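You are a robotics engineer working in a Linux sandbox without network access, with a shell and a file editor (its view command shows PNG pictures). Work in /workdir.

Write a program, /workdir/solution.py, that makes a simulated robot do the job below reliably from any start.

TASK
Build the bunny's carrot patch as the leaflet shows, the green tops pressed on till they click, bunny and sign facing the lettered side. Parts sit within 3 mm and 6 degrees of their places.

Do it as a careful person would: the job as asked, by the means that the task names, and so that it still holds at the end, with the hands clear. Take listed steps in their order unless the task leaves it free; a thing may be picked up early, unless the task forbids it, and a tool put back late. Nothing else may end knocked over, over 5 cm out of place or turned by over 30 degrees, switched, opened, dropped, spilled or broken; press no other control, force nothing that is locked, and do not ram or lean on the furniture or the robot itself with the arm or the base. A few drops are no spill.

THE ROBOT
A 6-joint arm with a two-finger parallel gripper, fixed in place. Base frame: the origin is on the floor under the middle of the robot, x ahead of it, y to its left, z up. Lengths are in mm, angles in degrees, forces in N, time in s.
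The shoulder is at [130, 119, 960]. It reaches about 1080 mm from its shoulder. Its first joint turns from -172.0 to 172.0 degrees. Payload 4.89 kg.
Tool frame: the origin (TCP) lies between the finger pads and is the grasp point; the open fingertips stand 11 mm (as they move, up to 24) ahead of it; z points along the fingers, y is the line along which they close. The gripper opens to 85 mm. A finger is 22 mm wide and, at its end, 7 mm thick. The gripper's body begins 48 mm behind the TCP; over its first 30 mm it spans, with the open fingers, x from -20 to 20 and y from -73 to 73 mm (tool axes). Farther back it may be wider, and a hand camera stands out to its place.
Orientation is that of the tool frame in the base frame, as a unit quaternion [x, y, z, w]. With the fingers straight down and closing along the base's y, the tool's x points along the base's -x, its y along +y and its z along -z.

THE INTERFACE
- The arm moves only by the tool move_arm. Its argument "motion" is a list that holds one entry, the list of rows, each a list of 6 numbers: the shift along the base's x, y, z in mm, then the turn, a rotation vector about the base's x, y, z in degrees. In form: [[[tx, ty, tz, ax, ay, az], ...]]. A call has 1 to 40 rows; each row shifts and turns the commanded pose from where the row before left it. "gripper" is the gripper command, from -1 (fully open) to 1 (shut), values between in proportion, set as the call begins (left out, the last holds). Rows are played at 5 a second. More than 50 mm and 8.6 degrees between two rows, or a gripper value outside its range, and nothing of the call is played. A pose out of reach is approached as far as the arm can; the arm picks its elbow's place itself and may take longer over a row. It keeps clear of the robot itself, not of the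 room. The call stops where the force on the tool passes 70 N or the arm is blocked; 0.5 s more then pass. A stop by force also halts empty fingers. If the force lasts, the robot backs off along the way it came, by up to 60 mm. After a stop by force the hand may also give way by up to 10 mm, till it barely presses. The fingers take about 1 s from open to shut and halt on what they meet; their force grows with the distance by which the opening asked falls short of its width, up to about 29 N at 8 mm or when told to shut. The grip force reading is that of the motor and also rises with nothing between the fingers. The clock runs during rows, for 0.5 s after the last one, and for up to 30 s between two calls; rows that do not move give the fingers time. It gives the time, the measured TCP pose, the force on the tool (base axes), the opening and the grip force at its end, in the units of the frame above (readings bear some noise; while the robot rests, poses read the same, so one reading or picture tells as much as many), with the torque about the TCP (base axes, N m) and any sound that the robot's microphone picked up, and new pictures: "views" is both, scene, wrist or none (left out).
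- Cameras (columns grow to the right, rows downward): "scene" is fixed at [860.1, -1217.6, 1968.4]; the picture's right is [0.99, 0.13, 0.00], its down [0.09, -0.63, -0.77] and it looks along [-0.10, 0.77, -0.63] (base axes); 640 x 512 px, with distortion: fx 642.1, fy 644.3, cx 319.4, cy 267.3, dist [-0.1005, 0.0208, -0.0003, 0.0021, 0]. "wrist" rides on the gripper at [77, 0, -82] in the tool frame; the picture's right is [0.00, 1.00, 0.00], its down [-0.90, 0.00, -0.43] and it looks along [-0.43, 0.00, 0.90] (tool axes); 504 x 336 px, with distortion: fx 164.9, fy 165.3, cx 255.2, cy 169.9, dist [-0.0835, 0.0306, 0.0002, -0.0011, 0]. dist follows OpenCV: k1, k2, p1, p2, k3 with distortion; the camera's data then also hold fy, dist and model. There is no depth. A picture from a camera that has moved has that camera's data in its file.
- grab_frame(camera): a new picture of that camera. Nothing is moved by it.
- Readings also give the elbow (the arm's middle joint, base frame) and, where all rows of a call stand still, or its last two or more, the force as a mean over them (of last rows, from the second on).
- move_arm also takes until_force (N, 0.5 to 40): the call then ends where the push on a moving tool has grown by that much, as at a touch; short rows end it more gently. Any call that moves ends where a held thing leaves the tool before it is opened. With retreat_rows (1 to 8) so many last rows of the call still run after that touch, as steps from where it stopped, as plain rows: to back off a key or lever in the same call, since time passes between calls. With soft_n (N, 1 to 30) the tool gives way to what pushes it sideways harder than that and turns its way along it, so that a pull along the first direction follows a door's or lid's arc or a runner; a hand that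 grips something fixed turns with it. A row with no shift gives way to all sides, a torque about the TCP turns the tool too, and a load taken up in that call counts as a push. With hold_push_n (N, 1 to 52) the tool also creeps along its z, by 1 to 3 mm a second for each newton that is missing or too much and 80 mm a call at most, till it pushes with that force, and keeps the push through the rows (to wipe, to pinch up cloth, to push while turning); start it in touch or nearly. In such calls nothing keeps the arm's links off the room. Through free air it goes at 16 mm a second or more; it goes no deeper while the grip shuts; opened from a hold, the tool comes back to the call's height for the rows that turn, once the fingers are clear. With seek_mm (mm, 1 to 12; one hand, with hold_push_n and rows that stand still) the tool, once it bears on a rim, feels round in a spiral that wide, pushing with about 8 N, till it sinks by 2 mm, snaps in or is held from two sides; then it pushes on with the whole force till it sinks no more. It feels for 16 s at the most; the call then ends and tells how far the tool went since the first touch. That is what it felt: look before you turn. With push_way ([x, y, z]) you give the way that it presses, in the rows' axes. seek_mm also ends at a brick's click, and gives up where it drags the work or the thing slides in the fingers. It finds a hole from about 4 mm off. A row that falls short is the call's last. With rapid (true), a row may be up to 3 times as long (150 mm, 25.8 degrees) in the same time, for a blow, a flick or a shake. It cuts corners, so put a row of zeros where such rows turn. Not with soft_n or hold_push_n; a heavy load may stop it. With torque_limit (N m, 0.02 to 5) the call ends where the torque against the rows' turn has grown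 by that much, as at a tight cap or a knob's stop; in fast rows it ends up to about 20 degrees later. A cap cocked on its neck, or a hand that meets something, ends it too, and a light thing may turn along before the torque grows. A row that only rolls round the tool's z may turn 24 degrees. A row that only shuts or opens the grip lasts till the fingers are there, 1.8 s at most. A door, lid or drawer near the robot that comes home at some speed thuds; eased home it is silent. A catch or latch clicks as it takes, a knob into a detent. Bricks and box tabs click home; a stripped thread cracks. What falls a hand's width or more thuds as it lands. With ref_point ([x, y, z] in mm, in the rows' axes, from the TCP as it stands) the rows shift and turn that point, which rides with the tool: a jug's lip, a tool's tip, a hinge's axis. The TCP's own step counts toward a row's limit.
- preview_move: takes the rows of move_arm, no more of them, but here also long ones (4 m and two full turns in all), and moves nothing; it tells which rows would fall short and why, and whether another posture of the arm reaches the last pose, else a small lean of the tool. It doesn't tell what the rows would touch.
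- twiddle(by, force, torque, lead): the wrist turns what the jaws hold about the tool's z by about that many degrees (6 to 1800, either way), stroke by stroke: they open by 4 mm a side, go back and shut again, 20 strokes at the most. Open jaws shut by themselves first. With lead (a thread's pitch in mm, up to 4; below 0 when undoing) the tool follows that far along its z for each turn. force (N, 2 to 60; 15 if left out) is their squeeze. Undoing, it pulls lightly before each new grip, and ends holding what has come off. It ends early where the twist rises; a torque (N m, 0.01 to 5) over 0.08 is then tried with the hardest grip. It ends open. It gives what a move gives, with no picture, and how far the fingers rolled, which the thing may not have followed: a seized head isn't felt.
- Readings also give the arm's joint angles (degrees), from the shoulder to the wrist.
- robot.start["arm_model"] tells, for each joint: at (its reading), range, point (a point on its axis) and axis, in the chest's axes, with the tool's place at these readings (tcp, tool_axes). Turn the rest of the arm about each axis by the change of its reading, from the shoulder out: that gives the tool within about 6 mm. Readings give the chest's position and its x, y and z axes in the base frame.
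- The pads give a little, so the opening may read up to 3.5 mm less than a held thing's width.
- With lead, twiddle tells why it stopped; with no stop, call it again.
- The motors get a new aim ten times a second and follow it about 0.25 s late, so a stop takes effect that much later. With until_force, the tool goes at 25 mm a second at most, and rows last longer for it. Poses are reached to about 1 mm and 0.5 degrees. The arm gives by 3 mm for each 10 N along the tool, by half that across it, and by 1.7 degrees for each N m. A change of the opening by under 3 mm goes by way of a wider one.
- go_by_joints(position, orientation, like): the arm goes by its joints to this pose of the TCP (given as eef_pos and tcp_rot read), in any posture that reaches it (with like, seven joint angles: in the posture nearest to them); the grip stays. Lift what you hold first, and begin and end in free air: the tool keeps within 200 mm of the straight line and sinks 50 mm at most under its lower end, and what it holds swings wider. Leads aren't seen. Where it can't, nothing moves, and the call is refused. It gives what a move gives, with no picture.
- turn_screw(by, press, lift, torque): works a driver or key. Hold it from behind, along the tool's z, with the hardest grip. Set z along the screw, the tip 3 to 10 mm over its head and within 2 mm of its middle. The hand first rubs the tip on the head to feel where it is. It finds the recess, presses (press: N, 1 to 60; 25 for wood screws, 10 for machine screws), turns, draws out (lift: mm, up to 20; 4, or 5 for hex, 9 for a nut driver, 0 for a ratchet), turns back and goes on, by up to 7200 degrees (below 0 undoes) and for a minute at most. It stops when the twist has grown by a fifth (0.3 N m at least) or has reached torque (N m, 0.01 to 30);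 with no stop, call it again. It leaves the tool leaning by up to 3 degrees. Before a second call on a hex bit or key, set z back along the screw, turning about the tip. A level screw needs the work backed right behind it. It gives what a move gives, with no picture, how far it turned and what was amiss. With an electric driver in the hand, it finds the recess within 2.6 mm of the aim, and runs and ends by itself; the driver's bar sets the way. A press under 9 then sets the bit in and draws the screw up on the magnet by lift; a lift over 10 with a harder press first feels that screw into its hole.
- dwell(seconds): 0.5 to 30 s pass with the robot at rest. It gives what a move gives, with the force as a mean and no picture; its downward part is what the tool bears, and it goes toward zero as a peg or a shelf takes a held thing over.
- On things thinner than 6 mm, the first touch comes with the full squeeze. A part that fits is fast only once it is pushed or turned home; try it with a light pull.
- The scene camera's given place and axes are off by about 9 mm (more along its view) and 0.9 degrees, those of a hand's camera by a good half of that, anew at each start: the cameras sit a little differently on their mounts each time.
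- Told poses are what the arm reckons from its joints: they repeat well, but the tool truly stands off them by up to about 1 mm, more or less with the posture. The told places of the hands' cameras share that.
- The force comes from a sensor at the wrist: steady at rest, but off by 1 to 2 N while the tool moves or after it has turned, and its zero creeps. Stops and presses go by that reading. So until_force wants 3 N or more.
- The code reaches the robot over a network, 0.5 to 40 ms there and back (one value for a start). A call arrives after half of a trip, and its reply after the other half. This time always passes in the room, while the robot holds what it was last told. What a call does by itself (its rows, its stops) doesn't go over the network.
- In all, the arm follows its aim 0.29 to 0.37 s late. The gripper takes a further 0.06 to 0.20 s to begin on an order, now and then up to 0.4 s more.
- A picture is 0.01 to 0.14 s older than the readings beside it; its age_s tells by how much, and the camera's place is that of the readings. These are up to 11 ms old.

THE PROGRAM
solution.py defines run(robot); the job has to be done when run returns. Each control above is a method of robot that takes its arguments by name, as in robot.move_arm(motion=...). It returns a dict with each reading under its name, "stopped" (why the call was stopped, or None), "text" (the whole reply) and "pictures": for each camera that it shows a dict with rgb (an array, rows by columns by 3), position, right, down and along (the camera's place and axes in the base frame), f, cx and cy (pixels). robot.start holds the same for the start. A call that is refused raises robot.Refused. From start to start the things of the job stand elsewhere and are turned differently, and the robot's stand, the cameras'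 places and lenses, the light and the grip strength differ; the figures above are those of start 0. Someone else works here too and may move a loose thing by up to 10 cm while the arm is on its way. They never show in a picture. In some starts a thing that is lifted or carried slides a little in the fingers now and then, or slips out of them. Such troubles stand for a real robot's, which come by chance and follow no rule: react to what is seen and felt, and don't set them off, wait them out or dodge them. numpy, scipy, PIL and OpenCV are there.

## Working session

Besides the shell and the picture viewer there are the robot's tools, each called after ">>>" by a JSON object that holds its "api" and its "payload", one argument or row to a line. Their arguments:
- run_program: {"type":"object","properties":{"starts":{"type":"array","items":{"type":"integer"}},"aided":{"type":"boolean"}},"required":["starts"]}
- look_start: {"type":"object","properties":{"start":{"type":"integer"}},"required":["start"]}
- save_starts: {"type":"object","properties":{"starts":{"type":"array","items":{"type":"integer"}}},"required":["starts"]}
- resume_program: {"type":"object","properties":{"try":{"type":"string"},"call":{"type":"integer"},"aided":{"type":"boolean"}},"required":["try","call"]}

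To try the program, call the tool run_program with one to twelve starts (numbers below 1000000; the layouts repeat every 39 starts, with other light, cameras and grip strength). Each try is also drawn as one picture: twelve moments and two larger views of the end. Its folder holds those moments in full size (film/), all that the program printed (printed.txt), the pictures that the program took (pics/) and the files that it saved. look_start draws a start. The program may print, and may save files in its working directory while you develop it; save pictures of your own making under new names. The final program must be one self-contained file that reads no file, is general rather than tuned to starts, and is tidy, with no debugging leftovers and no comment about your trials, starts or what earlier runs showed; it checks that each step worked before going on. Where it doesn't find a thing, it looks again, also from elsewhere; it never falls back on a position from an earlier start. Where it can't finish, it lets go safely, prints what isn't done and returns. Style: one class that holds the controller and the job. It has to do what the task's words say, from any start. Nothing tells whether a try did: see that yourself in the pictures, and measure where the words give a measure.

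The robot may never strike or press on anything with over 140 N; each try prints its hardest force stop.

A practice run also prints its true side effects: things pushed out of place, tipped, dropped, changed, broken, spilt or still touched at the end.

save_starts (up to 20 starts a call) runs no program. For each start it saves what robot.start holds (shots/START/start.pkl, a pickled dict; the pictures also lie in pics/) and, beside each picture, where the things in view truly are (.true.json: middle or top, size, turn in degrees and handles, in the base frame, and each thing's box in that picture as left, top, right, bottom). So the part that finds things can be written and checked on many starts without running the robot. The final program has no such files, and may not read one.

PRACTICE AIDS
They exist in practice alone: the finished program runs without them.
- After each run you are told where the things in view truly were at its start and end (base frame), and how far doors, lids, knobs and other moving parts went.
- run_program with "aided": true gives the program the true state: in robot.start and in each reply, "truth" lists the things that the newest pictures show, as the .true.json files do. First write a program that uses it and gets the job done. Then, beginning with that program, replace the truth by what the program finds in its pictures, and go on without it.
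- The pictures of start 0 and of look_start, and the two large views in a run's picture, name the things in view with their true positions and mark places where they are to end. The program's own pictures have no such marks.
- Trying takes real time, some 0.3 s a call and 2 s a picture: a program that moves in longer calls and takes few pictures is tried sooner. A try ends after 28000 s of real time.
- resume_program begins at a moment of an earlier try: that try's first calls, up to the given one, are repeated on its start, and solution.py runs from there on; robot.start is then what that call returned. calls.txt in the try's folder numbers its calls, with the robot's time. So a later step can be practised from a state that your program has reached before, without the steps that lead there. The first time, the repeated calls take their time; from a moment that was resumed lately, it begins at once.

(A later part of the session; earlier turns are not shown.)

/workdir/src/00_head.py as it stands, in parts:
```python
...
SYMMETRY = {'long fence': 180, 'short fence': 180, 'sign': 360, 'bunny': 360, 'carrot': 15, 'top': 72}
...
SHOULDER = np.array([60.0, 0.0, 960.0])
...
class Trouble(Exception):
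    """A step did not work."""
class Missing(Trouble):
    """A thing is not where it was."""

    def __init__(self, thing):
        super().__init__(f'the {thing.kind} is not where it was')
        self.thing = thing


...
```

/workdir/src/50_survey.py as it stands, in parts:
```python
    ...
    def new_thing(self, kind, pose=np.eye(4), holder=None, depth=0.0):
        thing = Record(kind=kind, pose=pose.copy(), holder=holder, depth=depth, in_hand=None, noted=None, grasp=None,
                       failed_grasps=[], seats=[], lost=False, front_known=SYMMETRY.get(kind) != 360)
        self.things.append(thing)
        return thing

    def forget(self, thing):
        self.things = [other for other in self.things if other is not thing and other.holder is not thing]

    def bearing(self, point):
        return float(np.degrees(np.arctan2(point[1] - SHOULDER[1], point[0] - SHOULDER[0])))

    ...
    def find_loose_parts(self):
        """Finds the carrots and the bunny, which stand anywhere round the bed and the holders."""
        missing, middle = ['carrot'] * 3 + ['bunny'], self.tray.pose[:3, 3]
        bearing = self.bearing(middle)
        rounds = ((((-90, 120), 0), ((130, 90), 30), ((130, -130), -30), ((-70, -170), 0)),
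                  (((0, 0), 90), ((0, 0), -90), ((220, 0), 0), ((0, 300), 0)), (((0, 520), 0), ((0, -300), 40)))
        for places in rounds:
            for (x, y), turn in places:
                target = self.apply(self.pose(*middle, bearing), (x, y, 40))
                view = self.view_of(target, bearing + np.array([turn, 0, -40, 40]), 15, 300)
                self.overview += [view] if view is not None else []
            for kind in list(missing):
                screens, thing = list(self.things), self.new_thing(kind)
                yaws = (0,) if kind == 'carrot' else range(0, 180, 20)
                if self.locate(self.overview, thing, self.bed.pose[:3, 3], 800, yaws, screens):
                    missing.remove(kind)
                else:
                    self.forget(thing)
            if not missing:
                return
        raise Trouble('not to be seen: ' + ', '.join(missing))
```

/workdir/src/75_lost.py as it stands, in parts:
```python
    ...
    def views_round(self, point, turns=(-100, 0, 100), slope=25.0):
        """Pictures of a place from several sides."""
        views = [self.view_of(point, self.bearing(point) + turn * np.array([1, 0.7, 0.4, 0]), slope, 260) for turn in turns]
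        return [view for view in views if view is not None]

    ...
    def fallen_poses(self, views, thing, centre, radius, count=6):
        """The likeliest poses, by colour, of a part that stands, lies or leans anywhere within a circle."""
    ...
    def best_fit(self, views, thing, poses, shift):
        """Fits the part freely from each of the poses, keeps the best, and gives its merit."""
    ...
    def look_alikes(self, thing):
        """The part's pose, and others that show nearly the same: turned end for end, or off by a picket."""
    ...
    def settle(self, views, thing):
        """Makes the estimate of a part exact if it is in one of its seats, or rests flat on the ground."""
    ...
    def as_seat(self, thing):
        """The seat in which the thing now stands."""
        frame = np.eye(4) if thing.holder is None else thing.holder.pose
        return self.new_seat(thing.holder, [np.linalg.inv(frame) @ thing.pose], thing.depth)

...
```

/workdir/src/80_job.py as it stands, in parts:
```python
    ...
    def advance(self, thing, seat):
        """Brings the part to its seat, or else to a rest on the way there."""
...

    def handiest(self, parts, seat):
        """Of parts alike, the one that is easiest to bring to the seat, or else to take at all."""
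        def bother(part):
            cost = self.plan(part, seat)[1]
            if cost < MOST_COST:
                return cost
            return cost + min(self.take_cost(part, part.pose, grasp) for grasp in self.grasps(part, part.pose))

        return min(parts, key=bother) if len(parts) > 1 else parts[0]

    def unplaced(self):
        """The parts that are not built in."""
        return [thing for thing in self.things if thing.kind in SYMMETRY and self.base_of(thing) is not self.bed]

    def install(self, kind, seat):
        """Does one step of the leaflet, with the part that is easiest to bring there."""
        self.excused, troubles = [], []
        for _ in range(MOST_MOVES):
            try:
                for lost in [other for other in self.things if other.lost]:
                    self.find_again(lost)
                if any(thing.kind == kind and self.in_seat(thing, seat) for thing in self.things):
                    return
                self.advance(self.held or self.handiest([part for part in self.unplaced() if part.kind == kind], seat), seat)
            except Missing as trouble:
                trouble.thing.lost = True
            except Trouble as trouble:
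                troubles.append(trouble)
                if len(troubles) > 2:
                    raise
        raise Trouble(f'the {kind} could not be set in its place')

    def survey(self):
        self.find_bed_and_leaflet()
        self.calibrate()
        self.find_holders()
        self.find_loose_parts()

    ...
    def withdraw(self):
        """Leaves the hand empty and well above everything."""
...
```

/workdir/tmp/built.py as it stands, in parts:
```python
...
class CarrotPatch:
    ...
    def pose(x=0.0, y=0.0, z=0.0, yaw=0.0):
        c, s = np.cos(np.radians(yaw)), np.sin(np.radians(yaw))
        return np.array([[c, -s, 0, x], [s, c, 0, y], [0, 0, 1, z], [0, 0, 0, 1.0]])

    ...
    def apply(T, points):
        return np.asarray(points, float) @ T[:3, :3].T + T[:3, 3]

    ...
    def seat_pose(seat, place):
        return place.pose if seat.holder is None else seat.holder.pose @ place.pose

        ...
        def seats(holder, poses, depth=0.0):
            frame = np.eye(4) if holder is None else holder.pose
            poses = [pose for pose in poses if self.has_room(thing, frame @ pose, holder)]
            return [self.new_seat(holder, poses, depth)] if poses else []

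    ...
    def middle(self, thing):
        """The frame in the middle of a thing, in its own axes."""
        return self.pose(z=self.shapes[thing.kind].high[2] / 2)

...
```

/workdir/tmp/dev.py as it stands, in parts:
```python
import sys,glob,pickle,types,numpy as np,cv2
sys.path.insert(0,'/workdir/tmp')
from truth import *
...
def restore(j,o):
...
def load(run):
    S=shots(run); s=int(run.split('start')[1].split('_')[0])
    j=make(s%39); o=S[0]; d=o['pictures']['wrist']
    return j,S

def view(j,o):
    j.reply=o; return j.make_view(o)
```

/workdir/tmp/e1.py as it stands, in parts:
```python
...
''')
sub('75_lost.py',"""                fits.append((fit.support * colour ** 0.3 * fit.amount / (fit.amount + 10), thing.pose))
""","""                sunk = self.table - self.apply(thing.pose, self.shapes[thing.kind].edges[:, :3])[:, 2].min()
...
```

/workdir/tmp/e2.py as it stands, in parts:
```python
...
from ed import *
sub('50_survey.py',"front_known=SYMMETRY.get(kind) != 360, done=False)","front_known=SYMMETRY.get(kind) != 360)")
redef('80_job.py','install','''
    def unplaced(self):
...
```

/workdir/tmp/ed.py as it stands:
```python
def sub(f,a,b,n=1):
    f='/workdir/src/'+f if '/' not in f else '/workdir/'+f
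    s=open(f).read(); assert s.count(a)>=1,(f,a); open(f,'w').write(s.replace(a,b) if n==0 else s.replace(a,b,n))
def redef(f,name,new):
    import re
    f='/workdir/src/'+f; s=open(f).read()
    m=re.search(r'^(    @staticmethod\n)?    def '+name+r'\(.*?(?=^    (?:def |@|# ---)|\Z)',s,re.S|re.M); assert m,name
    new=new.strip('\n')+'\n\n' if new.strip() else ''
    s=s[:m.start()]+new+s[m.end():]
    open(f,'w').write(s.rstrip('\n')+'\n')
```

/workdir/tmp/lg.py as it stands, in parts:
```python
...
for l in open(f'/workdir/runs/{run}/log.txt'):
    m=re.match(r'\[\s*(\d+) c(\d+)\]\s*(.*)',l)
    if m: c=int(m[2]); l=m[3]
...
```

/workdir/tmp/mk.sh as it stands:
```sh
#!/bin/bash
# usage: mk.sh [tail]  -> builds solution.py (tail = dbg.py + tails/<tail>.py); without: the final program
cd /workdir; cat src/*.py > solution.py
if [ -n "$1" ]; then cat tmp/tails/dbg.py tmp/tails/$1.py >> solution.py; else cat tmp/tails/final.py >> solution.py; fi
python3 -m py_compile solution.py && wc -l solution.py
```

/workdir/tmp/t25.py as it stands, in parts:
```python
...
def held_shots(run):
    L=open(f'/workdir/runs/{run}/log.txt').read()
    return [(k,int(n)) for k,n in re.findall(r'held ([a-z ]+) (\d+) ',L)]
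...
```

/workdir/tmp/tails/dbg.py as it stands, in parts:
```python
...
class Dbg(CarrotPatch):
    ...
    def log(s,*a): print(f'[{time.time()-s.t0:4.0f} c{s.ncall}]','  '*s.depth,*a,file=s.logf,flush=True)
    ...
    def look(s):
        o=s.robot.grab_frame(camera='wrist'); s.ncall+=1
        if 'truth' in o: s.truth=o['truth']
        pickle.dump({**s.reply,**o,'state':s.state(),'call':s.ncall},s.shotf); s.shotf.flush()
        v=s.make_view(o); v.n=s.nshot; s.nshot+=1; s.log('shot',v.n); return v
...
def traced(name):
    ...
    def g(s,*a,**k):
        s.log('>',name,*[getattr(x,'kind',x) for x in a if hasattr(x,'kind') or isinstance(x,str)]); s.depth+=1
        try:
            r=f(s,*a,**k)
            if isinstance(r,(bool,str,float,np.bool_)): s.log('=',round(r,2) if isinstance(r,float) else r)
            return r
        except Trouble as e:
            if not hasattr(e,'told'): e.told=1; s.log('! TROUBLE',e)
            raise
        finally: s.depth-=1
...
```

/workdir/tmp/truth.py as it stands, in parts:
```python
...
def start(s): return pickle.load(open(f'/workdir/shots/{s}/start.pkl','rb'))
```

```bash
cd /workdir; for s in 13 19 100 101; do tail -n1 runs/016_start$s/log.txt | cut -c1-60; done; grep -n "SEARCH\|FOUND\|best_fit" runs/016_start13/log.txt | cut -c1-80; nproc
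cat > tmp/e3.py <<'EOF'
import sys; sys.path.insert(0,'/workdir/tmp')
from ed import *
redef('75_lost.py','search','''
    def spot(self, views, thing, poses):
        """Takes the best of the poses, looks there from close by, and tells whether the part is there."""
        if self.best_fit(views, thing, poses, 4) < 0.15:
            return False
        self.best_fit(views, thing, self.look_alikes(thing), 4)
        close = self.views_round((thing.pose @ self.middle(thing))[:3, 3], (-140, -50, 50, 140), 20)
        views += close
        if self.best_fit(close, thing, self.look_alikes(thing), 3) < 0.3:
            return False
        self.settle(close, thing)
        return True

    def search(self, thing):
        """Looks for a part round its last place, and then farther and farther off."""
        thing.seats = thing.seats[-2:] + [self.as_seat(thing)]
        last, riders = thing.pose, [(rider, self.as_seat(rider)) for rider in self.riders(thing)]
        centre = np.r_[self.apply(last, self.middle(thing)[:3, 3])[:2], self.table + 30]
        hints = [self.pose(z=rise) @ self.seat_pose(seat, seat.places[0]) for seat in thing.seats
                 for rise in np.arange(0, max(seat.depth - 10, 1), 12)]
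        views = self.views_round(centre)
        for radius in (220, 450, 800):
            if self.spot(views, thing, hints + self.fallen_poses(views, thing, centre, radius)):
                for rider, seat in riders:
                    rider.pose = self.seat_pose(seat, seat.places[0])
                return
            thing.pose = last
            for turn in range(0, 360, 60) if radius < 800 else ():
                place = self.apply(self.pose(*centre, turn), (0.9 * radius, 0, 0))
                if 330 < np.linalg.norm(place[:2] - SHOULDER[:2]) < 1150 and abs(self.bearing(place)) < 95:
                    views += self.views_round(place, (0,), 15)
        raise Trouble(f'the {thing.kind} is not to be found')
''')
sub('50_survey.py',"""        raise Trouble('not to be seen: ' + ', '.join(missing))""",
"""        for kind in missing:
            thing = self.new_thing(kind, self.tray.pose)
            if not self.spot(self.overview, thing, self.fallen_poses(self.overview, thing, middle, 500)):
                self.search(thing)""")
sub('50_survey.py','Finds the carrots and the bunny, which stand anywhere round','Finds the carrots and the bunny, which stand or lie anywhere round')
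EOF
python3 tmp/e3.py
cat > tmp/t39.py <<'EOF'
from dev import *
import time
j,S=load('016_start101'); restore(j,S[-1]); V=[view(j,o) for o in S[:-1]]
t=j.new_thing('bunny',j.tray.pose); t0=time.time()
P=j.fallen_poses(V,t,j.tray.pose[:3,3],500); print(time.time()-t0,[p[:3,3].round() for p in P])
print(j.best_fit(V,t,P,4),(t.pose@j.middle(t))[:3,3],time.time()-t0)
EOF
cd tmp; python3 t39.py
```

```text
[1206 c290]  shot 108
[1223 c253]  shot 93
[1120 c249]  shot 91
[ 189 c41]  shot 19
110:[ 142 c36]      SEARCH long fence first shot 16
117:[ 161 c42]      > best_fit long fence
119:[ 164 c42]      > best_fit long fence
129:[ 198 c50]      > best_fit long fence
131:[ 201 c50]      FOUND long fence rack [569.  -7.] z 745-798 vs [ 0.2  0.2 -0
2
4.183634996414185 [array([ 765., -737.,  753.]), array([ 678., -787.,  767.]), array([ 793., -709.,  752.]), array([ 786., -724.,  747.]), array([ 786., -724.,  747.]), array([ 781., -744.,  756.])]
0.3120550304712782 [ 735.8  -768.76  749.96] 6.449422121047974
```

```bash
cd /workdir; cat > tmp/tails/drops.py <<'EOF'
STEPS=None; NDROP=5
class Inj(Dbg):
    res=''; pending=False; ntake=0
    def take(s,t,g):
        s.ntake+=1; super().take(t,g); s.armed=s.pending
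    armed=False
    def play(s,rows,**k):
        if s.armed and s.held is not None and not k and len(rows)>6:
            s.armed=s.pending=False
            z=s.command[2,3]+np.cumsum([r[2] for r in rows]); top=int(np.argmax(z>=min(z.max()-1,s.command[2,3]+120)))
            n=top+1 if s.rng.random()<0.4 else int(s.rng.integers(top+1,len(rows)+1))
            n=max(2,min(n,len(rows)-1)); w=s.reply['width']
            super().play(rows[:n-1])
            t,s.held=s.held,None
            super().play(rows[n-1:n+1],gripper=float(1-2*min(85,w+5)/85)); s.held=t
            s.log('INJECT',t.kind,n,len(rows))
            return super().play([np.zeros(6)],gripper=1.0)
        return super().play(rows,**k)
def run(robot):
    j=Inj(robot); j.rng=np.random.default_rng(int(np.asarray(robot.start['pictures']['wrist']['rgb']).sum()))
    steps=STEPS or j.rng.choice(12,NDROP,replace=False,p=np.array([2,1.5,1.5,3,3,1,1,1,1.3,1.3,1.3,2])/19.9)
    try:
        j.survey()
        for n,(kind,seat) in enumerate(j.steps()):
            j.pending=n in steps; j.ntake=0; j.nsearch=0
            try: j.install(kind,seat); j.res+='+' if j.ntake==1 and not j.nsearch else str(min(9,j.ntake))
            except Exception as e:
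                j.res+='-' if isinstance(e,Trouble) else 'E'; j.log('FAILED',kind,traceback.format_exc() if j.res[-1]=='E' else e)
                j.pending=j.armed=False; j.look()
                if j.held is not None: t=j.held; j.withdraw(); t.lost=True
                for t in list(j.things):
                    if t.lost and t.kind in SYMMETRY: j.forget(t)
                    t.lost=False
    except Exception: j.log(traceback.format_exc()); print('EXC',traceback.format_exc()[-120:])
    j.withdraw(); print(j.res); j.look()
EOF
python3 - <<'EOF'
import sys; sys.path.insert(0,'/workdir/tmp')
from ed import *
# no part left of that kind -> Trouble rather than ValueError
sub('80_job.py',"""                self.advance(self.held or self.handiest([part for part in self.unplaced() if part.kind == kind], seat), seat)
""","""                self.advance(self.held or self.handiest(kind, seat), seat)
""")
sub('80_job.py','''    def handiest(self, parts, seat):
        """Of parts alike, the one''','''    def handiest(self, kind, seat):
        """Of the loose parts of a kind, the one''')
sub('80_job.py',"""        return min(parts, key=bother) if len(parts) > 1 else parts[0]""","""        parts = [part for part in self.unplaced() if part.kind == kind]
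        if not parts:
            raise Trouble(f'no {kind} is left')
        return min(parts, key=bother) if len(parts) > 1 else parts[0]""")
EOF
tmp/mk.sh drops
```

```text
1991 solution.py
```

>>> {"api": "run_program", "payload": {
  "starts": [23,1,4,5,6,7,9,11,12,30],
  "aided": true
}}

```text
start 23: the program ran to its end; ended at 1598 s after 704 calls; force stops 0; side effects: none; picture: runs/017_start23/film.png
truly, at the start (base frame, mm): garden bed middle [561.0, -409.0, 783.0], turned -169.0 degrees; short picket fence middle [526.0, -182.0, 772.0], turned -74.0 degrees; short picket fence middle [574.0, -168.0, 772.0], turned -74.0 degrees; long picket fence middle [622.0, -154.0, 772.0], turned -74.0 degrees; long picket fence middle [670.0, -140.0, 772.0], turned -74.0 degrees; wooden carrot middle [715.0, -710.0, 781.0], turned 59.0 degrees; wooden carrot middle [414.0, -726.0, 781.0], turned -40.0 degrees; wooden carrot middle [485.0, -564.0, 781.0], turned -46.0 degrees; wooden bunny middle [740.0, -775.0, 747.0], turned -56.0 degrees; carrot sign middle [631.0, -680.0, 811.0], turned -90.0 degrees; carrot top middle [491.0, -664.0, 787.0], turned -90.0 degrees; carrot top middle [491.0, -726.0, 787.0], turned -90.0 degrees; carrot top middle [491.0, -788.0, 787.0], turned -90.0 degrees; fence holder middle [598.0, -161.0, 750.0], turned -74.0 degrees
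truly, at the end (base frame, mm): garden bed middle [561.0, -409.0, 783.0], turned -169.0 degrees; short picket fence middle [659.0, -391.0, 796.0], turned -79.0 degrees; short picket fence middle [463.0, -428.0, 796.0], turned -79.0 degrees; long picket fence middle [574.0, -474.0, 796.0], turned 11.0 degrees; long picket fence middle [549.0, -345.0, 796.0], turned 11.0 degrees; wooden carrot middle [556.0, -386.0, 789.0], turned 152.0 degrees; wooden carrot middle [507.0, -395.0, 789.0], turned -96.0 degrees; wooden carrot middle [605.0, -376.0, 789.0], turned -65.0 degrees; wooden bunny middle [740.0, -775.0, 747.0], turned -56.0 degrees; carrot sign middle [607.0, -427.0, 813.0], turned -169.0 degrees; carrot top middle [557.0, -387.0, 845.0], turned -24.0 degrees; carrot top middle [605.0, -377.0, 845.0], turned -79.0 degrees; carrot top middle [507.0, -396.0, 845.0], turned -79.0 degrees; leaflet middle [836.0, -453.0, 873.0], turned -90.0 degrees; fence holder middle [598.0, -161.0, 750.0], turned -74.0 degrees
+++2-225+292

start 1: the program ran to its end; ended at 2553 s after 1045 calls; force stops 0; side effects: none; picture: runs/017_start1/film.png
truly, at the start (base frame, mm): garden bed middle [617.0, -446.0, 783.0], turned -96.0 degrees; short picket fence middle [418.0, -121.0, 772.0], turned -86.0 degrees; short picket fence middle [468.0, -118.0, 772.0], turned -86.0 degrees; long picket fence middle [517.0, -115.0, 772.0], turned -86.0 degrees; long picket fence middle [567.0, -112.0, 772.0], turned -86.0 degrees; wooden carrot middle [408.0, -473.0, 781.0], turned -45.0 degrees; wooden carrot middle [409.0, -543.0, 781.0], turned -98.0 degrees; wooden carrot middle [505.0, -863.0, 781.0], turned 39.0 degrees; wooden bunny middle [723.0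, -727.0, 805.0], turned 155.0 degrees; carrot sign middle [631.0, -680.0, 811.0], turned -90.0 degrees; carrot top middle [491.0, -664.0, 787.0], turned -90.0 degrees; carrot top middle [491.0, -726.0, 787.0], turned -90.0 degrees; carrot top middle [491.0, -788.0, 787.0], turned -90.0 degrees; fence holder middle [493.0, -117.0, 750.0], turned -86.0 degrees
truly, at the end (base frame, mm): 
+++23-2-2-

start 4: the program ran to its end; ended at 1187 s after 543 calls; force stops 0; side effects: none; picture: runs/017_start4/film.png
truly, at the start (base frame, mm): garden bed middle [536.0, -298.0, 783.0], turned -24.0 degrees; short picket fence middle [454.0, -26.0, 772.0], turned -99.0 degrees; short picket fence middle [504.0, -33.0, 772.0], turned -99.0 degrees; long picket fence middle [553.0, -41.0, 772.0], turned -99.0 degrees; long picket fence middle [603.0, -49.0, 772.0], turned -99.0 degrees; wooden carrot middle [567.0, -748.0, 781.0], turned -33.0 degrees; wooden carrot middle [774.0, -589.0, 781.0], turned -56.0 degrees; wooden carrot middle [457.0, -780.0, 781.0], turned 147.0 degrees; wooden bunny middle [417.0, -443.0, 805.0], turned 179.0 degrees; carrot sign middle [631.0, -580.0, 811.0], turned -90.0 degrees; carrot top middle [491.0, -564.0, 787.0], turned -90.0 degrees; carrot top middle [491.0, -626.0, 787.0], turned -90.0 degrees; carrot top middle [491.0, -688.0, 787.0], turned -90.0 degrees; parts holder middle [561.0, -625.0, 756.0], turned -90.0 degrees
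truly, at the end (base frame, mm): garden bed middle [536.0, -298.0, 783.0], turned -24.0 degrees; short picket fence middle [444.0, -257.0, 796.0], turned -114.0 degrees; short picket fence middle [628.0, -338.0, 796.0], turned -114.0 degrees; long picket fence middle [563.0, -237.0, 796.0], turned -24.0 degrees; long picket fence middle [509.0, -358.0, 796.0], turned -24.0 degrees; wooden carrot middle [569.0, -341.0, 789.0], turned -157.0 degrees; wooden carrot middle [525.0, -320.0, 789.0], turned -80.0 degrees; wooden carrot middle [480.0, -299.0, 789.0], turned -177.0 degrees; wooden bunny middle [584.0, -291.0, 813.0], turned -24.0 degrees; carrot sign middle [626.0, -611.0, 785.0], turned -92.0 degrees; carrot top middle [564.0, -346.0, 845.0], turned -95.0 degrees; carrot top middle [526.0, -320.0, 845.0], turned -24.0 degrees; carrot top middle [480.0, -300.0, 845.0], turned -60.0 degrees; leaflet middle [788.0, -295.0, 873.0], turned -90.0 degrees; parts holder middle [561.0, -625.0, 756.0], turned -90.0 degrees; fence holder middle [529.0, -37.0, 750.0], turned -99.0 degrees
+++-2+322++3

start 5: the program ran to its end; ended at 772 s after 401 calls; force stops 0; side effects: none; picture: runs/017_start5/film.png
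truly, at the start (base frame, mm): garden bed middle [487.0, -377.0, 783.0], turned -2.0 degrees; short picket fence middle [331.0, -64.0, 772.0], turned -75.0 degrees; short picket fence middle [380.0, -52.0, 772.0], turned -75.0 degrees; long picket fence middle [428.0, -39.0, 772.0], turned -75.0 degrees; long picket fence middle [476.0, -27.0, 772.0], turned -75.0 degrees; wooden carrot middle [715.0, -588.0, 781.0], turned -148.0 degrees; wooden carrot middle [312.0, -393.0, 781.0], turned -105.0 degrees; wooden carrot middle [316.0, -595.0, 781.0], turned -160.0 degrees; wooden bunny middle [692.0, -677.0, 805.0], turned 104.0 degrees; carrot sign middle [499.0, -564.0, 811.0], turned -85.0 degrees; carrot top middle [358.0, -561.0, 787.0], turned -85.0 degrees; carrot top middle [363.0, -622.0, 787.0], turned -85.0 degrees; carrot top middle [369.0, -684.0, 787.0], turned -85.0 degrees; leaflet middle [731.0, -281.0, 873.0], turned -89.0 degrees; parts holder middle [433.0, -615.0, 756.0], turned -85.0 degrees
truly, at the end (base frame, mm): garden bed middle [487.0, -377.0, 783.0], turned -2.0 degrees; short picket fence middle [387.0, -373.0, 796.0], turned -92.0 degrees; short picket fence middle [586.0, -380.0, 796.0], turned -92.0 degrees; long picket fence middle [481.0, -259.0, 743.0], turned -7.0 degrees; long picket fence middle [489.0, -310.0, 796.0], turned -3.0 degrees; wooden carrot middle [486.0, -401.0, 789.0], turned -61.0 degrees; wooden carrot middle [435.0, -399.0, 789.0], turned -122.0 degrees; wooden carrot middle [535.0, -403.0, 789.0], turned 152.0 degrees; wooden bunny middle [531.0, -353.0, 813.0], turned -2.0 degrees; carrot sign middle [446.0, -350.0, 813.0], turned -2.0 degrees; carrot top middle [436.0, -400.0, 845.0], turned -73.0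 degrees; carrot top middle [536.0, -404.0, 845.0], turned -74.0 degrees; carrot top middle [299.0, -475.0, 763.0], turned -180.0 degrees; parts holder middle [433.0, -615.0, 756.0], turned -85.0 degrees
2+22++++2+--

start 6: the program ran to its end; ended at 1403 s after 677 calls; force stops 0; side effects: none; picture: runs/017_start6/film.png
truly, at the start (base frame, mm): garden bed middle [616.0, -219.0, 783.0], turned -179.0 degrees; short picket fence middle [586.0, 66.0, 772.0], turned -107.0 degrees; short picket fence middle [634.0, 52.0, 772.0], turned -107.0 degrees; long picket fence middle [682.0, 37.0, 772.0], turned -107.0 degrees; long picket fence middle [729.0, 22.0, 772.0], turned -107.0 degrees; wooden carrot middle [749.0, -650.0, 781.0], turned -55.0 degrees; wooden carrot middle [728.0, -723.0, 781.0], turned -105.0 degrees; wooden carrot middle [537.0, -359.0, 781.0], turned 37.0 degrees; wooden bunny middle [502.0, -694.0, 805.0], turned 58.0 degrees; carrot sign middle [694.0, -462.0, 811.0], turned -117.0 degrees; carrot top middle [576.0, -385.0, 787.0], turned -117.0 degrees; carrot top middle [548.0, -440.0, 787.0], turned -117.0 degrees; carrot top middle [520.0, -496.0, 787.0], turned -117.0 degrees
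truly, at the end (base frame, mm): garden bed middle [616.0, -219.0, 783.0], turned -179.0 degrees; short picket fence middle [716.0, -218.0, 796.0], turned 91.0 degrees; short picket fence middle [517.0, -220.0, 796.0], turned 91.0 degrees; long picket fence middle [615.0, -153.0, 796.0], turned -179.0 degrees; long picket fence middle [617.0, -285.0, 796.0], turned -179.0 degrees; wooden carrot middle [616.0, -195.0, 789.0], turned -38.0 degrees; wooden carrot middle [565.0, -195.0, 789.0], turned -78.0 degrees; wooden carrot middle [665.0, -194.0, 789.0], turned -7.0 degrees; wooden bunny middle [524.0, -650.0, 747.0], turned 60.0 degrees; carrot sign middle [658.0, -244.0, 813.0], turned -179.0 degrees; carrot top middle [565.0, -196.0, 845.0], turned -89.0 degrees; carrot top middle [665.0, -195.0, 845.0], turned -99.0 degrees; carrot top middle [617.0, -195.0, 845.0], turned -16.0 degrees; fence holder middle [658.0, 44.0, 750.0], turned -107.0 degrees; leaflet middle [912.0, -344.0, 873.0], turned -85.0 degrees; parts holder middle [611.0, -471.0, 756.0], turned -117.0 degrees
2++2-+++22++

start 7: the program ran to its end; ended at 1129 s after 509 calls; force stops 0; side effects: none; picture: runs/017_start7/film.png
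truly, at the start (base frame, mm): garden bed middle [625.0, -310.0, 783.0], turned -12.0 degrees; short picket fence middle [494.0, -64.0, 772.0], turned -98.0 degrees; short picket fence middle [544.0, -70.0, 772.0], turned -98.0 degrees; long picket fence middle [594.0, -77.0, 772.0], turned -98.0 degrees; long picket fence middle [643.0, -84.0, 772.0], turned -98.0 degrees; wooden carrot middle [457.0, -764.0, 781.0], turned -86.0 degrees; wooden carrot middle [439.0, -611.0, 781.0], turned 83.0 degrees; wooden carrot middle [588.0, -790.0, 781.0], turned -14.0 degrees; wooden bunny middle [601.0, -451.0, 805.0], turned -47.0 degrees; carrot sign middle [681.0, -580.0, 811.0], turned -90.0 degrees; carrot top middle [541.0, -564.0, 787.0], turned -90.0 degrees; carrot top middle [541.0, -626.0, 787.0], turned -90.0 degrees; carrot top middle [541.0, -688.0, 787.0], turned -90.0 degrees
truly, at the end (base frame, mm): garden bed middle [625.0, -310.0, 783.0], turned -12.0 degrees; short picket fence middle [527.0, -289.0, 796.0], turned -102.0 degrees; short picket fence middle [724.0, -330.0, 796.0], turned -102.0 degrees; long picket fence middle [638.0, -245.0, 796.0], turned -12.0 degrees; long picket fence middle [611.0, -374.0, 796.0], turned 168.0 degrees; wooden carrot middle [669.0, -344.0, 789.0], turned 72.0 degrees; wooden carrot middle [571.0, -322.0, 789.0], turned -154.0 degrees; wooden carrot middle [620.0, -332.0, 789.0], turned 124.0 degrees; wooden bunny middle [671.0, -292.0, 813.0], turned -12.0 degrees; carrot sign middle [589.0, -276.0, 813.0], turned -12.0 degrees; carrot top middle [571.0, -323.0, 845.0], turned -83.0 degrees; carrot top middle [669.0, -345.0, 845.0], turned -84.0 degrees; carrot top middle [621.0, -332.0, 845.0], turned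 24.0 degrees; fence holder middle [569.0, -74.0, 750.0], turned -98.0 degrees; parts holder middle [619.0, -629.0, 756.0], turned -92.0 degrees; leaflet middle [875.0, -351.0, 873.0], turned -90.0 degrees
+2+2+2252++3

start 9: the program ran to its end; ended at 941 s after 432 calls; force stops 0; side effects: none; picture: runs/017_start9/film.png
truly, at the start (base frame, mm): garden bed middle [447.0, -388.0, 783.0], turned 141.0 degrees; short picket fence middle [417.0, -132.0, 772.0], turned -67.0 degrees; short picket fence middle [463.0, -113.0, 772.0], turned -67.0 degrees; long picket fence middle [509.0, -94.0, 772.0], turned -67.0 degrees; long picket fence middle [555.0, -74.0, 772.0], turned -67.0 degrees; wooden carrot middle [713.0, -677.0, 781.0], turned -128.0 degrees; wooden carrot middle [471.0, -815.0, 781.0], turned 41.0 degrees; wooden carrot middle [299.0, -573.0, 781.0], turned -18.0 degrees; wooden bunny middle [415.0, -849.0, 805.0], turned -105.0 degrees; carrot sign middle [531.0, -630.0, 811.0], turned -90.0 degrees; carrot top middle [391.0, -614.0, 787.0], turned -90.0 degrees; carrot top middle [391.0, -676.0, 787.0], turned -90.0 degrees; carrot top middle [391.0, -738.0, 787.0], turned -90.0 degrees; leaflet middle [734.0, -405.0, 873.0], turned -90.0 degrees; fence holder middle [486.0, -103.0, 750.0], turned -67.0 degrees
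truly, at the end (base frame, mm): garden bed middle [447.0, -388.0, 783.0], turned 141.0 degrees; short picket fence middle [370.0, -325.0, 796.0], turned -129.0 degrees; short picket fence middle [525.0, -450.0, 796.0], turned -129.0 degrees; long picket fence middle [405.0, -439.0, 796.0], turned -39.0 degrees; long picket fence middle [488.0, -337.0, 796.0], turned -39.0 degrees; wooden carrot middle [423.0, -337.0, 789.0], turned 118.0 degrees; wooden carrot middle [462.0, -368.0, 789.0], turned 31.0 degrees; wooden carrot middle [500.0, -400.0, 789.0], turned -57.0 degrees; wooden bunny middle [397.0, -382.0, 813.0], turned 141.0 degrees; carrot sign middle [464.0, -434.0, 813.0], turned 141.0 degrees; carrot top middle [500.0, -401.0, 845.0], turned -128.0 degrees; carrot top middle [461.0, -369.0, 845.0], turned -111.0 degrees; carrot top middle [422.0, -338.0, 845.0], turned -111.0 degrees; leaflet middle [734.0, -405.0, 873.0], turned -90.0 degrees; parts holder middle [461.0, -675.0, 756.0], turned -90.0 degrees; fence holder middle [486.0, -103.0, 750.0], turned -67.0 degrees
2233+++++++2

start 11: the program ran to its end; ended at 1014 s after 459 calls; force stops 0; side effects: none; picture: runs/017_start11/film.png
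truly, at the start (base frame, mm): garden bed middle [509.0, -395.0, 783.0], turned -93.0 degrees; short picket fence middle [386.0, -51.0, 772.0], turned -105.0 degrees; short picket fence middle [435.0, -64.0, 772.0], turned -105.0 degrees; long picket fence middle [483.0, -76.0, 772.0], turned -105.0 degrees; long picket fence middle [532.0, -89.0, 772.0], turned -105.0 degrees; wooden carrot middle [297.0, -385.0, 781.0], turned 171.0 degrees; wooden carrot middle [474.0, -801.0, 781.0], turned 152.0 degrees; wooden carrot middle [296.0, -659.0, 781.0], turned 47.0 degrees; wooden bunny middle [589.0, -572.0, 805.0], turned -127.0 degrees; carrot sign middle [521.0, -610.0, 811.0], turned -93.0 degrees; carrot top middle [382.0, -586.0, 787.0], turned -93.0 degrees; carrot top middle [378.0, -648.0, 787.0], turned -93.0 degrees; carrot top middle [375.0, -710.0, 787.0], turned -93.0 degrees; parts holder middle [448.0, -651.0, 756.0], turned -93.0 degrees; leaflet middle [727.0, -368.0, 873.0], turned -90.0 degrees
truly, at the end (base frame, mm): garden bed middle [521.0, -394.0, 783.0], turned -89.0 degrees; short picket fence middle [518.0, -295.0, 796.0], turned 1.0 degrees; short picket fence middle [520.0, -226.0, 768.0], turned -42.0 degrees; long picket fence middle [587.0, -393.0, 796.0], turned -89.0 degrees; long picket fence middle [455.0, -395.0, 796.0], turned -89.0 degrees; wooden carrot middle [498.0, -445.0, 789.0], turned 21.0 degrees; wooden carrot middle [497.0, -394.0, 789.0], turned -87.0 degrees; wooden carrot middle [496.0, -345.0, 789.0], turned 93.0 degrees; wooden bunny middle [549.0, -436.0, 813.0], turned -88.0 degrees; carrot sign middle [546.0, -351.0, 813.0], turned -89.0 degrees; carrot top middle [497.0, -393.0, 845.0], turned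 108.0 degrees; carrot top middle [497.0, -346.0, 845.0], turned -52.0 degrees; carrot top middle [499.0, -445.0, 845.0], turned -34.0 degrees; parts holder middle [448.0, -651.0, 756.0], turned -93.0 degrees; leaflet middle [727.0, -368.0, 873.0], turned -90.0 degrees
++-5+2+2++2+

start 12: the program ran to its end; ended at 1026 s after 473 calls; force stops 0; side effects: none; picture: runs/017_start12/film.png
truly, at the start (base frame, mm): garden bed middle [537.0, -316.0, 783.0], turned 84.0 degrees; short picket fence middle [442.0, -43.0, 772.0], turned -92.0 degrees; short picket fence middle [492.0, -45.0, 772.0], turned -92.0 degrees; long picket fence middle [542.0, -47.0, 772.0], turned -92.0 degrees; long picket fence middle [592.0, -49.0, 772.0], turned -92.0 degrees; wooden carrot middle [345.0, -349.0, 781.0], turned 84.0 degrees; wooden carrot middle [703.0, -579.0, 781.0], turned -56.0 degrees; wooden carrot middle [465.0, -473.0, 781.0], turned 15.0 degrees; wooden bunny middle [424.0, -803.0, 805.0], turned -170.0 degrees; carrot sign middle [541.0, -570.0, 811.0], turned -87.0 degrees; carrot top middle [400.0, -562.0, 787.0], turned -87.0 degrees; carrot top middle [404.0, -624.0, 787.0], turned -87.0 degrees; carrot top middle [407.0, -686.0, 787.0], turned -87.0 degrees; fence holder middle [517.0, -46.0, 750.0], turned -92.0 degrees; leaflet middle [762.0, -320.0, 873.0], turned -86.0 degrees
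truly, at the end (base frame, mm): garden bed middle [538.0, -316.0, 783.0], turned 84.0 degrees; short picket fence middle [526.0, -415.0, 796.0], turned -6.0 degrees; short picket fence middle [548.0, -216.0, 796.0], turned -6.0 degrees; long picket fence middle [472.0, -308.0, 796.0], turned -96.0 degrees; long picket fence middle [604.0, -323.0, 796.0], turned -96.0 degrees; wooden carrot middle [562.0, -319.0, 789.0], turned -164.0 degrees; wooden carrot middle [567.0, -269.0, 789.0], turned -77.0 degrees; wooden carrot middle [555.0, -368.0, 789.0], turned -95.0 degrees; wooden bunny middle [516.0, -271.0, 813.0], turned 84.0 degrees; carrot sign middle [503.0, -354.0, 813.0], turned 84.0 degrees; carrot top middle [562.0, -320.0, 845.0], turned -60.0 degrees; carrot top middle [527.0, -329.0, 780.0], turned -36.0 degrees; carrot top middle [566.0, -270.0, 845.0], turned -168.0 degrees; leaflet middle [762.0, -320.0, 873.0], turned -86.0 degrees; parts holder middle [474.0, -619.0, 756.0], turned -87.0 degrees; fence holder middle [519.0, -46.0, 750.0], turned -92.0 degrees
2+23+++3+2-+

start 30: the program ran to its end; ended at 874 s after 393 calls; force stops 0; side effects: none; picture: runs/017_start30/film.png
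truly, at the start (base frame, mm): garden bed middle [635.0, -33.0, 783.0], turned -152.0 degrees; short picket fence middle [565.0, 233.0, 772.0], turned -56.0 degrees; short picket fence middle [607.0, 261.0, 772.0], turned -56.0 degrees; long picket fence middle [648.0, 290.0, 772.0], turned -56.0 degrees; long picket fence middle [689.0, 318.0, 772.0], turned -56.0 degrees; wooden carrot middle [699.0, -425.0, 781.0], turned -130.0 degrees; wooden carrot middle [812.0, -363.0, 781.0], turned -7.0 degrees; wooden carrot middle [504.0, -301.0, 781.0], turned 57.0 degrees; wooden bunny middle [919.0, -198.0, 805.0], turned -10.0 degrees; carrot sign middle [731.0, -230.0, 811.0], turned -90.0 degrees; carrot top middle [591.0, -214.0, 787.0], turned -90.0 degrees; carrot top middle [591.0, -276.0, 787.0], turned -90.0 degrees; carrot top middle [591.0, -338.0, 787.0], turned -90.0 degrees; fence holder middle [627.0, 276.0, 750.0], turned -56.0 degrees
truly, at the end (base frame, mm): garden bed middle [635.0, -33.0, 783.0], turned -152.0 degrees; short picket fence middle [724.0, 13.0, 796.0], turned -63.0 degrees; short picket fence middle [546.0, -79.0, 796.0], turned -62.0 degrees; long picket fence middle [666.0, -92.0, 796.0], turned 27.0 degrees; long picket fence middle [710.0, 353.0, 755.0], turned -56.0 degrees; wooden carrot middle [668.0, 12.0, 789.0], turned -133.0 degrees; wooden carrot middle [579.0, -35.0, 789.0], turned 23.0 degrees; wooden carrot middle [624.0, -12.0, 789.0], turned 85.0 degrees; wooden bunny middle [610.0, -76.0, 813.0], turned -153.0 degrees; carrot sign middle [684.0, -37.0, 813.0], turned -152.0 degrees; carrot top middle [539.0, -25.0, 795.0], turned -176.0 degrees; carrot top middle [623.0, -13.0, 845.0], turned -99.0 degrees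; carrot top middle [668.0, 11.0, 845.0], turned -81.0 degrees; fence holder middle [627.0, 276.0, 750.0], turned -56.0 degrees; leaflet middle [903.0, 60.0, 873.0], turned -92.0 degrees
+2+++++22+--
```

```bash
cd /workdir
cat > tmp/sm.py <<'EOF'
import sys,re
# sm.py run [step regex]: one line per event, compact
run=sys.argv[1]; only=set(map(int,sys.argv[2:])); n=-1; out=[]
for l in open(f'/workdir/runs/{run}/log.txt'):
    m=re.match(r'\[\s*(\d+) c(\d+)\]\s*(.*)',l)
    if not m: continue
    c=m[2]; l=re.sub(r'\s+',' ',m[3]).replace('[ ','[').replace(' ]',']').replace('. ',' ').replace('.]',']').replace('-0 ','0 ')
    if l.startswith('> install'): n+=1; out.append([f'\n#{n} {l[10:]} c{c}:']); continue
    if not out: continue
    o=out[-1]
    if l.startswith('DROP'): o.append('DROP')
    elif l.startswith('SEARCH'): o.append(f'S{l.split()[-1]}'+('' if l.split()[1] in o[0] else '('+l.split()[1]+')'))
    elif l.startswith('FOUND'): o.append('F'+re.sub(r' yaw.*tilt',' t',l[l.index('[')-6:])+';')
    elif l.startswith('> take'): o.append(f'take(c{c})')
    elif l.startswith('> release'): o.append('rel')
    elif l.startswith('> drag'): o.append('drag')
    elif l.startswith('lower'): o.append('low'+l.split()[-1])
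    elif l.startswith('plan') and '(' in l:
        o[:]=[x for k,x in enumerate(o) if not(k==len(o)-1 and x.startswith('p>'))]; o.append('p>'+l.split('-> ')[1])
    elif l.startswith('! TROUBLE') and 'not where' not in l: o.append('!'+l[10:50])
    elif l.startswith('FAILED'): o.append('FAILED')
for k,o in enumerate(out):
    if (only and k in only) or (not only and (sum(x.startswith('take') for x in o)!=1 or any(x[0] in 'SF' for x in o))): print(*o,end='')
print()
EOF
python3 tmp/sm.py 017_start23; python3 tmp/sm.py 017_start1
```

```text
#3 sign c101: p>bed 1 (8.0, array([0., 0., 107]), 0) take(c103) DROP S45 F None [633 -695] z 762-771 vs [-0.6 0.2 -1.7] t 90.2/90; p>bed 23 (14.0, array([0., -22., 82]), 38) take(c130) low-0.3 rel
#4 bunny c147: S60 F None [684 -812] z 740-754 vs [-1.8 -0.6 -0.3] t 90.0/90; S68 F None [684 -812] z 740-754 vs [-1.8 -0.5 -0.3] t 90.0/90; !there is no way to bring the bunny to it FAILED
#5 carrot c182: p>bed 3 (26.4, array([0., 0., 68]), 0) take(c182) DROP S80 F None [492 -656] z 763-790 vs [-0.1 -0.3 0] t 85.1/85; p>bed 3 (26.4, array([0., 0., 68]), 0) take(c207) low-0.4 rel
#6 carrot c224: p>bed 6 (26.4, array([-2., 3., 58]), 16) take(c224) DROP S96 F None [407 -245] z 740-766 vs [-0.4 0.5 0.3] t 85.1/85; p>bed 14 (26.4, array([7., -11., 69]), 33) take(c249) low2.2 rel
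#7 carrot c266: p>bed 26 (26.4, array([-9., -5., 69]), 49) take(c266) DROP S112 F None [558 -639] z 763-790 vs [-0.2 -0.6 0] t 85.1/85; p>table 37 (23.6, array([-10., 10., 33]), 51) take(c291) !the arm fell short of its aim p>table 38 (23.6, array([-11., 11., 34]), 43) take(c295) low-0.4 rel S125 F None [630 -584] z 736-765 vs [-0.1 1 -2.4] t 82.5/85; p>table 30 (23.6, array([1., 16., 50]), 21) take(c325) low-1.5 rel S137 F None [648 -553] z 740-822 vs [-0.5 -0.4 -0.3] t 0.0/0; p>bed 0 (26.4, array([0., 0., 58]), 0) take(c355) low-0.1 rel
#9 top c389: p>carrot 5 (21.0, array([0., 0., 33]), 0) take(c389) S157 F None [620 -619] z 740-763 vs [-0.9 0.2 1.2] t 85.0/87; p>carrot 5 (21.0, array([0., 0., 33]), 0) take(c406) low-0.2 rel
#10 top c423: p>carrot 24 (21.0, array([-14., -10., 43]), 41) take(c423) S172 F None [620 -619] z 740-763 vs [-0.9 0.1 1.1] t 85.0/87; p>carrot 24 (21.0, array([17., 0., 43]), 41) take(c443) S181 F None [620 -618] z 740-763 vs [-0.6 0.2 1.1] t 85.0/87; p>carrot 24 (21.0, array([18., -0., 42]), 33) take(c464) S190 F None [620 -618] z 740-763 vs [-0.9 0.2 1.2] t 85.0/87; p>carrot 24 (21.0, array([5., 16., 43]), 41) take(c485) S199 F None [620 -618] z 740-763 vs [-0.9 0.2 1.2] t 85.0/87; p>carrot 24 (21.0, array([6., 17., 42]), 33) take(c506) S208 F None [620 -618] z 740-763 vs [-0.9 0.2 1.2] t 85.0/87; p>carrot 25 (21.0, array([6., 18., 41]), 25) take(c527) S217 F None [620 -619] z 740-763 vs [-0.7 0 1.2] t 85.0/87; p>carrot 28 (21.0, array([6., 18., 41]), 23) take(c547) S226 F None [620 -618] z 740-763 vs [-0.9 0.3 1.2] t 85.0/87; p>carrot 26 (21.0, array([5., 15., 44]), 49) take(c567) S235 F None [620 -619] z 740-763 vs [-1.1 0 1.2] t 85.0/87; p>carrot 30 (21.0, array([5., 16., 43]), 41) take(c588) S244 F None [620 -619] z 740-763 vs [-0.8 0.1 1.2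] t 85.0/87; p>carrot 24 (21.0, array([-14., 10., 43]), 41) take(c609) p>carrot 24 (21.0, array([-14., 10., 43]), 41) take(c621) S258 F None [620 -619] z 740-763 vs [-0.7 -0.1 1.2] t 85.0/87; p>carrot 25 (21.0, array([4., 13., 45]), 57) take(c641) low1.2 rel
#11 long fence c659: p>bed 39 (6.0, array([72., 0., 50]), 16) take(c659) DROP S274 F None [674 -154] z 746-812 vs [-0.5 0.1 0] t 4.3/5; p>bed 36 (6.0, array([72., 0., 50]), 12) take(c684) low4.9 rel

#3 sign c83: p>bed 1 (8.0, array([0., 0., 107]), 0) take(c85) DROP S36 F None [625 -696] z 761-770 vs [-0.5 -0.4 -2.2] t 90.0/90; p>bed 24 (14.0, array([0., -22., 82]), 38) take(c112) low0.7 rel
#4 bunny c131: p>bed 7 (14.4, array([5., -0., 99]), 24) take(c133) DROP S55 F None [674 -696] z 762-807 vs [0.3 -0.2 -1.5] t 95.2/95; p>table 36 (14.4, array([-10., 0., 95]), 39) take(c160) low-1.8 rel S68 F None [427 -352] z 740-871 vs [-0.2 0.2 0] t 0.0/0; p>bed 1 (14.4, array([0., 0., 100]), 0) take(c192) low22.2 low0.3 rel
#5 carrot c213: p>bed 3 (26.4, array([0., 0., 68]), 0) take(c213) DROP S86 F None [556 -437] z 767-793 vs [0.1 0.4 -2.7] t 85.3/86; p>table 0 (26.4, array([0., 0., 58]), 0) take(c238) low-0.0 rel S98 F None [425 -424] z 740-822 vs [-0.4 0 -0.5] t 0.0/0; p>table 0 (26.4, array([0., 0., 58]), 0) take(c268) low0.2 rel S110 F None [425 -424] z 740-822 vs [-0.5 -0.4 -0.5] t 0.0/0; p>table 0 (26.4, array([0., 0., 58]), 0) take(c298) low-0.0 rel S122 F None [424 -424] z 740-822 vs [0.2 -0.2 -0.5] t 0.0/0; p>table 0 (26.4, array([0., 0., 58]), 0) take(c328) low0.2 rel S134 F None [425 -423] z 740-822 vs [0 -0.4 -0.5] t 0.0/0; p>table 0 (26.4, array([0., 0., 58]), 0) take(c358) low0.3 rel S146 F None [424 -424] z 740-822 vs [0.1 -0.3 -0.5] t 0.0/0; p>table 0 (26.4, array([0., 0., 58]), 0) take(c388) low0.2 rel S158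 F None [425 -424] z 740-822 vs [-0.3 -0.6 -0.5] t 0.0/0; p>table 0 (26.4, array([0., 0., 58]), 0) take(c418) low0.1 rel S170 F None [424 -424] z 740-822 vs [0.3 -0.1 -0.5] t 0.0/0; p>table 0 (26.4, array([0., 0., 58]), 0) take(c448) DROP S181 F None [426 -432] z 737-765 vs [-0.5 -0.4 -1.9] t 83.4/85; p>bed 18 (26.4, array([14., -2., 69]), 21) take(c473) low-1.5 rel S197 F None [424 -426] z 740-822 vs [-0.6 0.2 -0.5] t 0.0/0; p>table 0 (26.4, array([0., 0., 58]), 0) take(c515) S205 F None [556 -441] z 767-793 vs [0 -0.2 -2.7] t 85.7/86; p>bed 17 (26.4, array([-2., 3., 68]), 16) take(c532) low-0.5 rel S222 F None [424 -424] z 740-822 vs [0.1 -0.2 -0.5] t 0.0/0; p>bed 17 (26.4, array([-2., 3., 68]), 16) take(c576) low-0.4 rel S239 F None [425 -425] z 740-822 vs [-0.4 0.2 -0.5] t 0.0/0; p>bed 17 (26.4, array([-2., 3., 68]), 16) take(c619) low-0.2 rel !the carrot could not be set in its place FAILED
#6 carrot c648: p>bed 10 (26.4, array([-2., 3., 68]), 16) take(c648) DROP S259 F None [424 -425] z 740-822 vs [0.5 -0.2 -0.5] t 0.0/0; p>bed 9 (26.4, array([-1., -1., 68]), 8) take(c691) low-0.5 rel
#7 carrot c708: S282 F None [551 -434] z 767-794 vs [-0.8 0.2 -2.4] t 85.1/86; S289 F None [551 -434] z 767-793 vs [-0.5 0.1 -2.5] t 85.5/86; !there is no way to bring the carrot to i FAILED
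#8 top c737: p>carrot 5 (21.0, array([0., 0., 33]), 0) take(c737) DROP S300 F None [577 -499] z 765-787 vs [-0.1 -0.5 -2.8] t 90.6/87; p>carrot 5 (21.0, array([0., 0., 33]), 0) take(c762) low-0.4 rel
#9 long fence c779: p>bed 19 (6.0, array([69., 0., 50]), 0) take(c779) low15.5 low14.3 low15.3 low15.4 low15.0 low23.3 DROP S325 F None [710 -134] z 740-745 vs [0.2 0.3 -0.6] t 90.0/90; p>rack 14 (52.2, array([-9., -21., 26]), 20) take(c839) low16.4 low15.7 low15.4 low14.5 low15.1 low14.6 low14.5 low16.2 low15.1 low15.6 low14.1 low15.7 low15.1 low15.1 low15.9 low15.4 low15.9 low14.6 low0.6 rel S358 F None [713 -103] z 740-745 vs [-0.3 0.5 -0.6] t 90.0/90; p>rack 14 (52.2, array([8., -21., 26]), 30) take(c950) low-0.2 rel S370 F None [573 -158] z 747-937 vs [-1.1 5.2 0.9] t 89.8/90; p>bed 25 (6.0, array([9., 0., 38]), 42) take(c980) low22.4 low22.6 low60.9 low59.3 low60.3 low59.7 low5.7 rel S390 F None [425 -350] z 738-791 ; !there is no way to bring the long fence  FAILED
```

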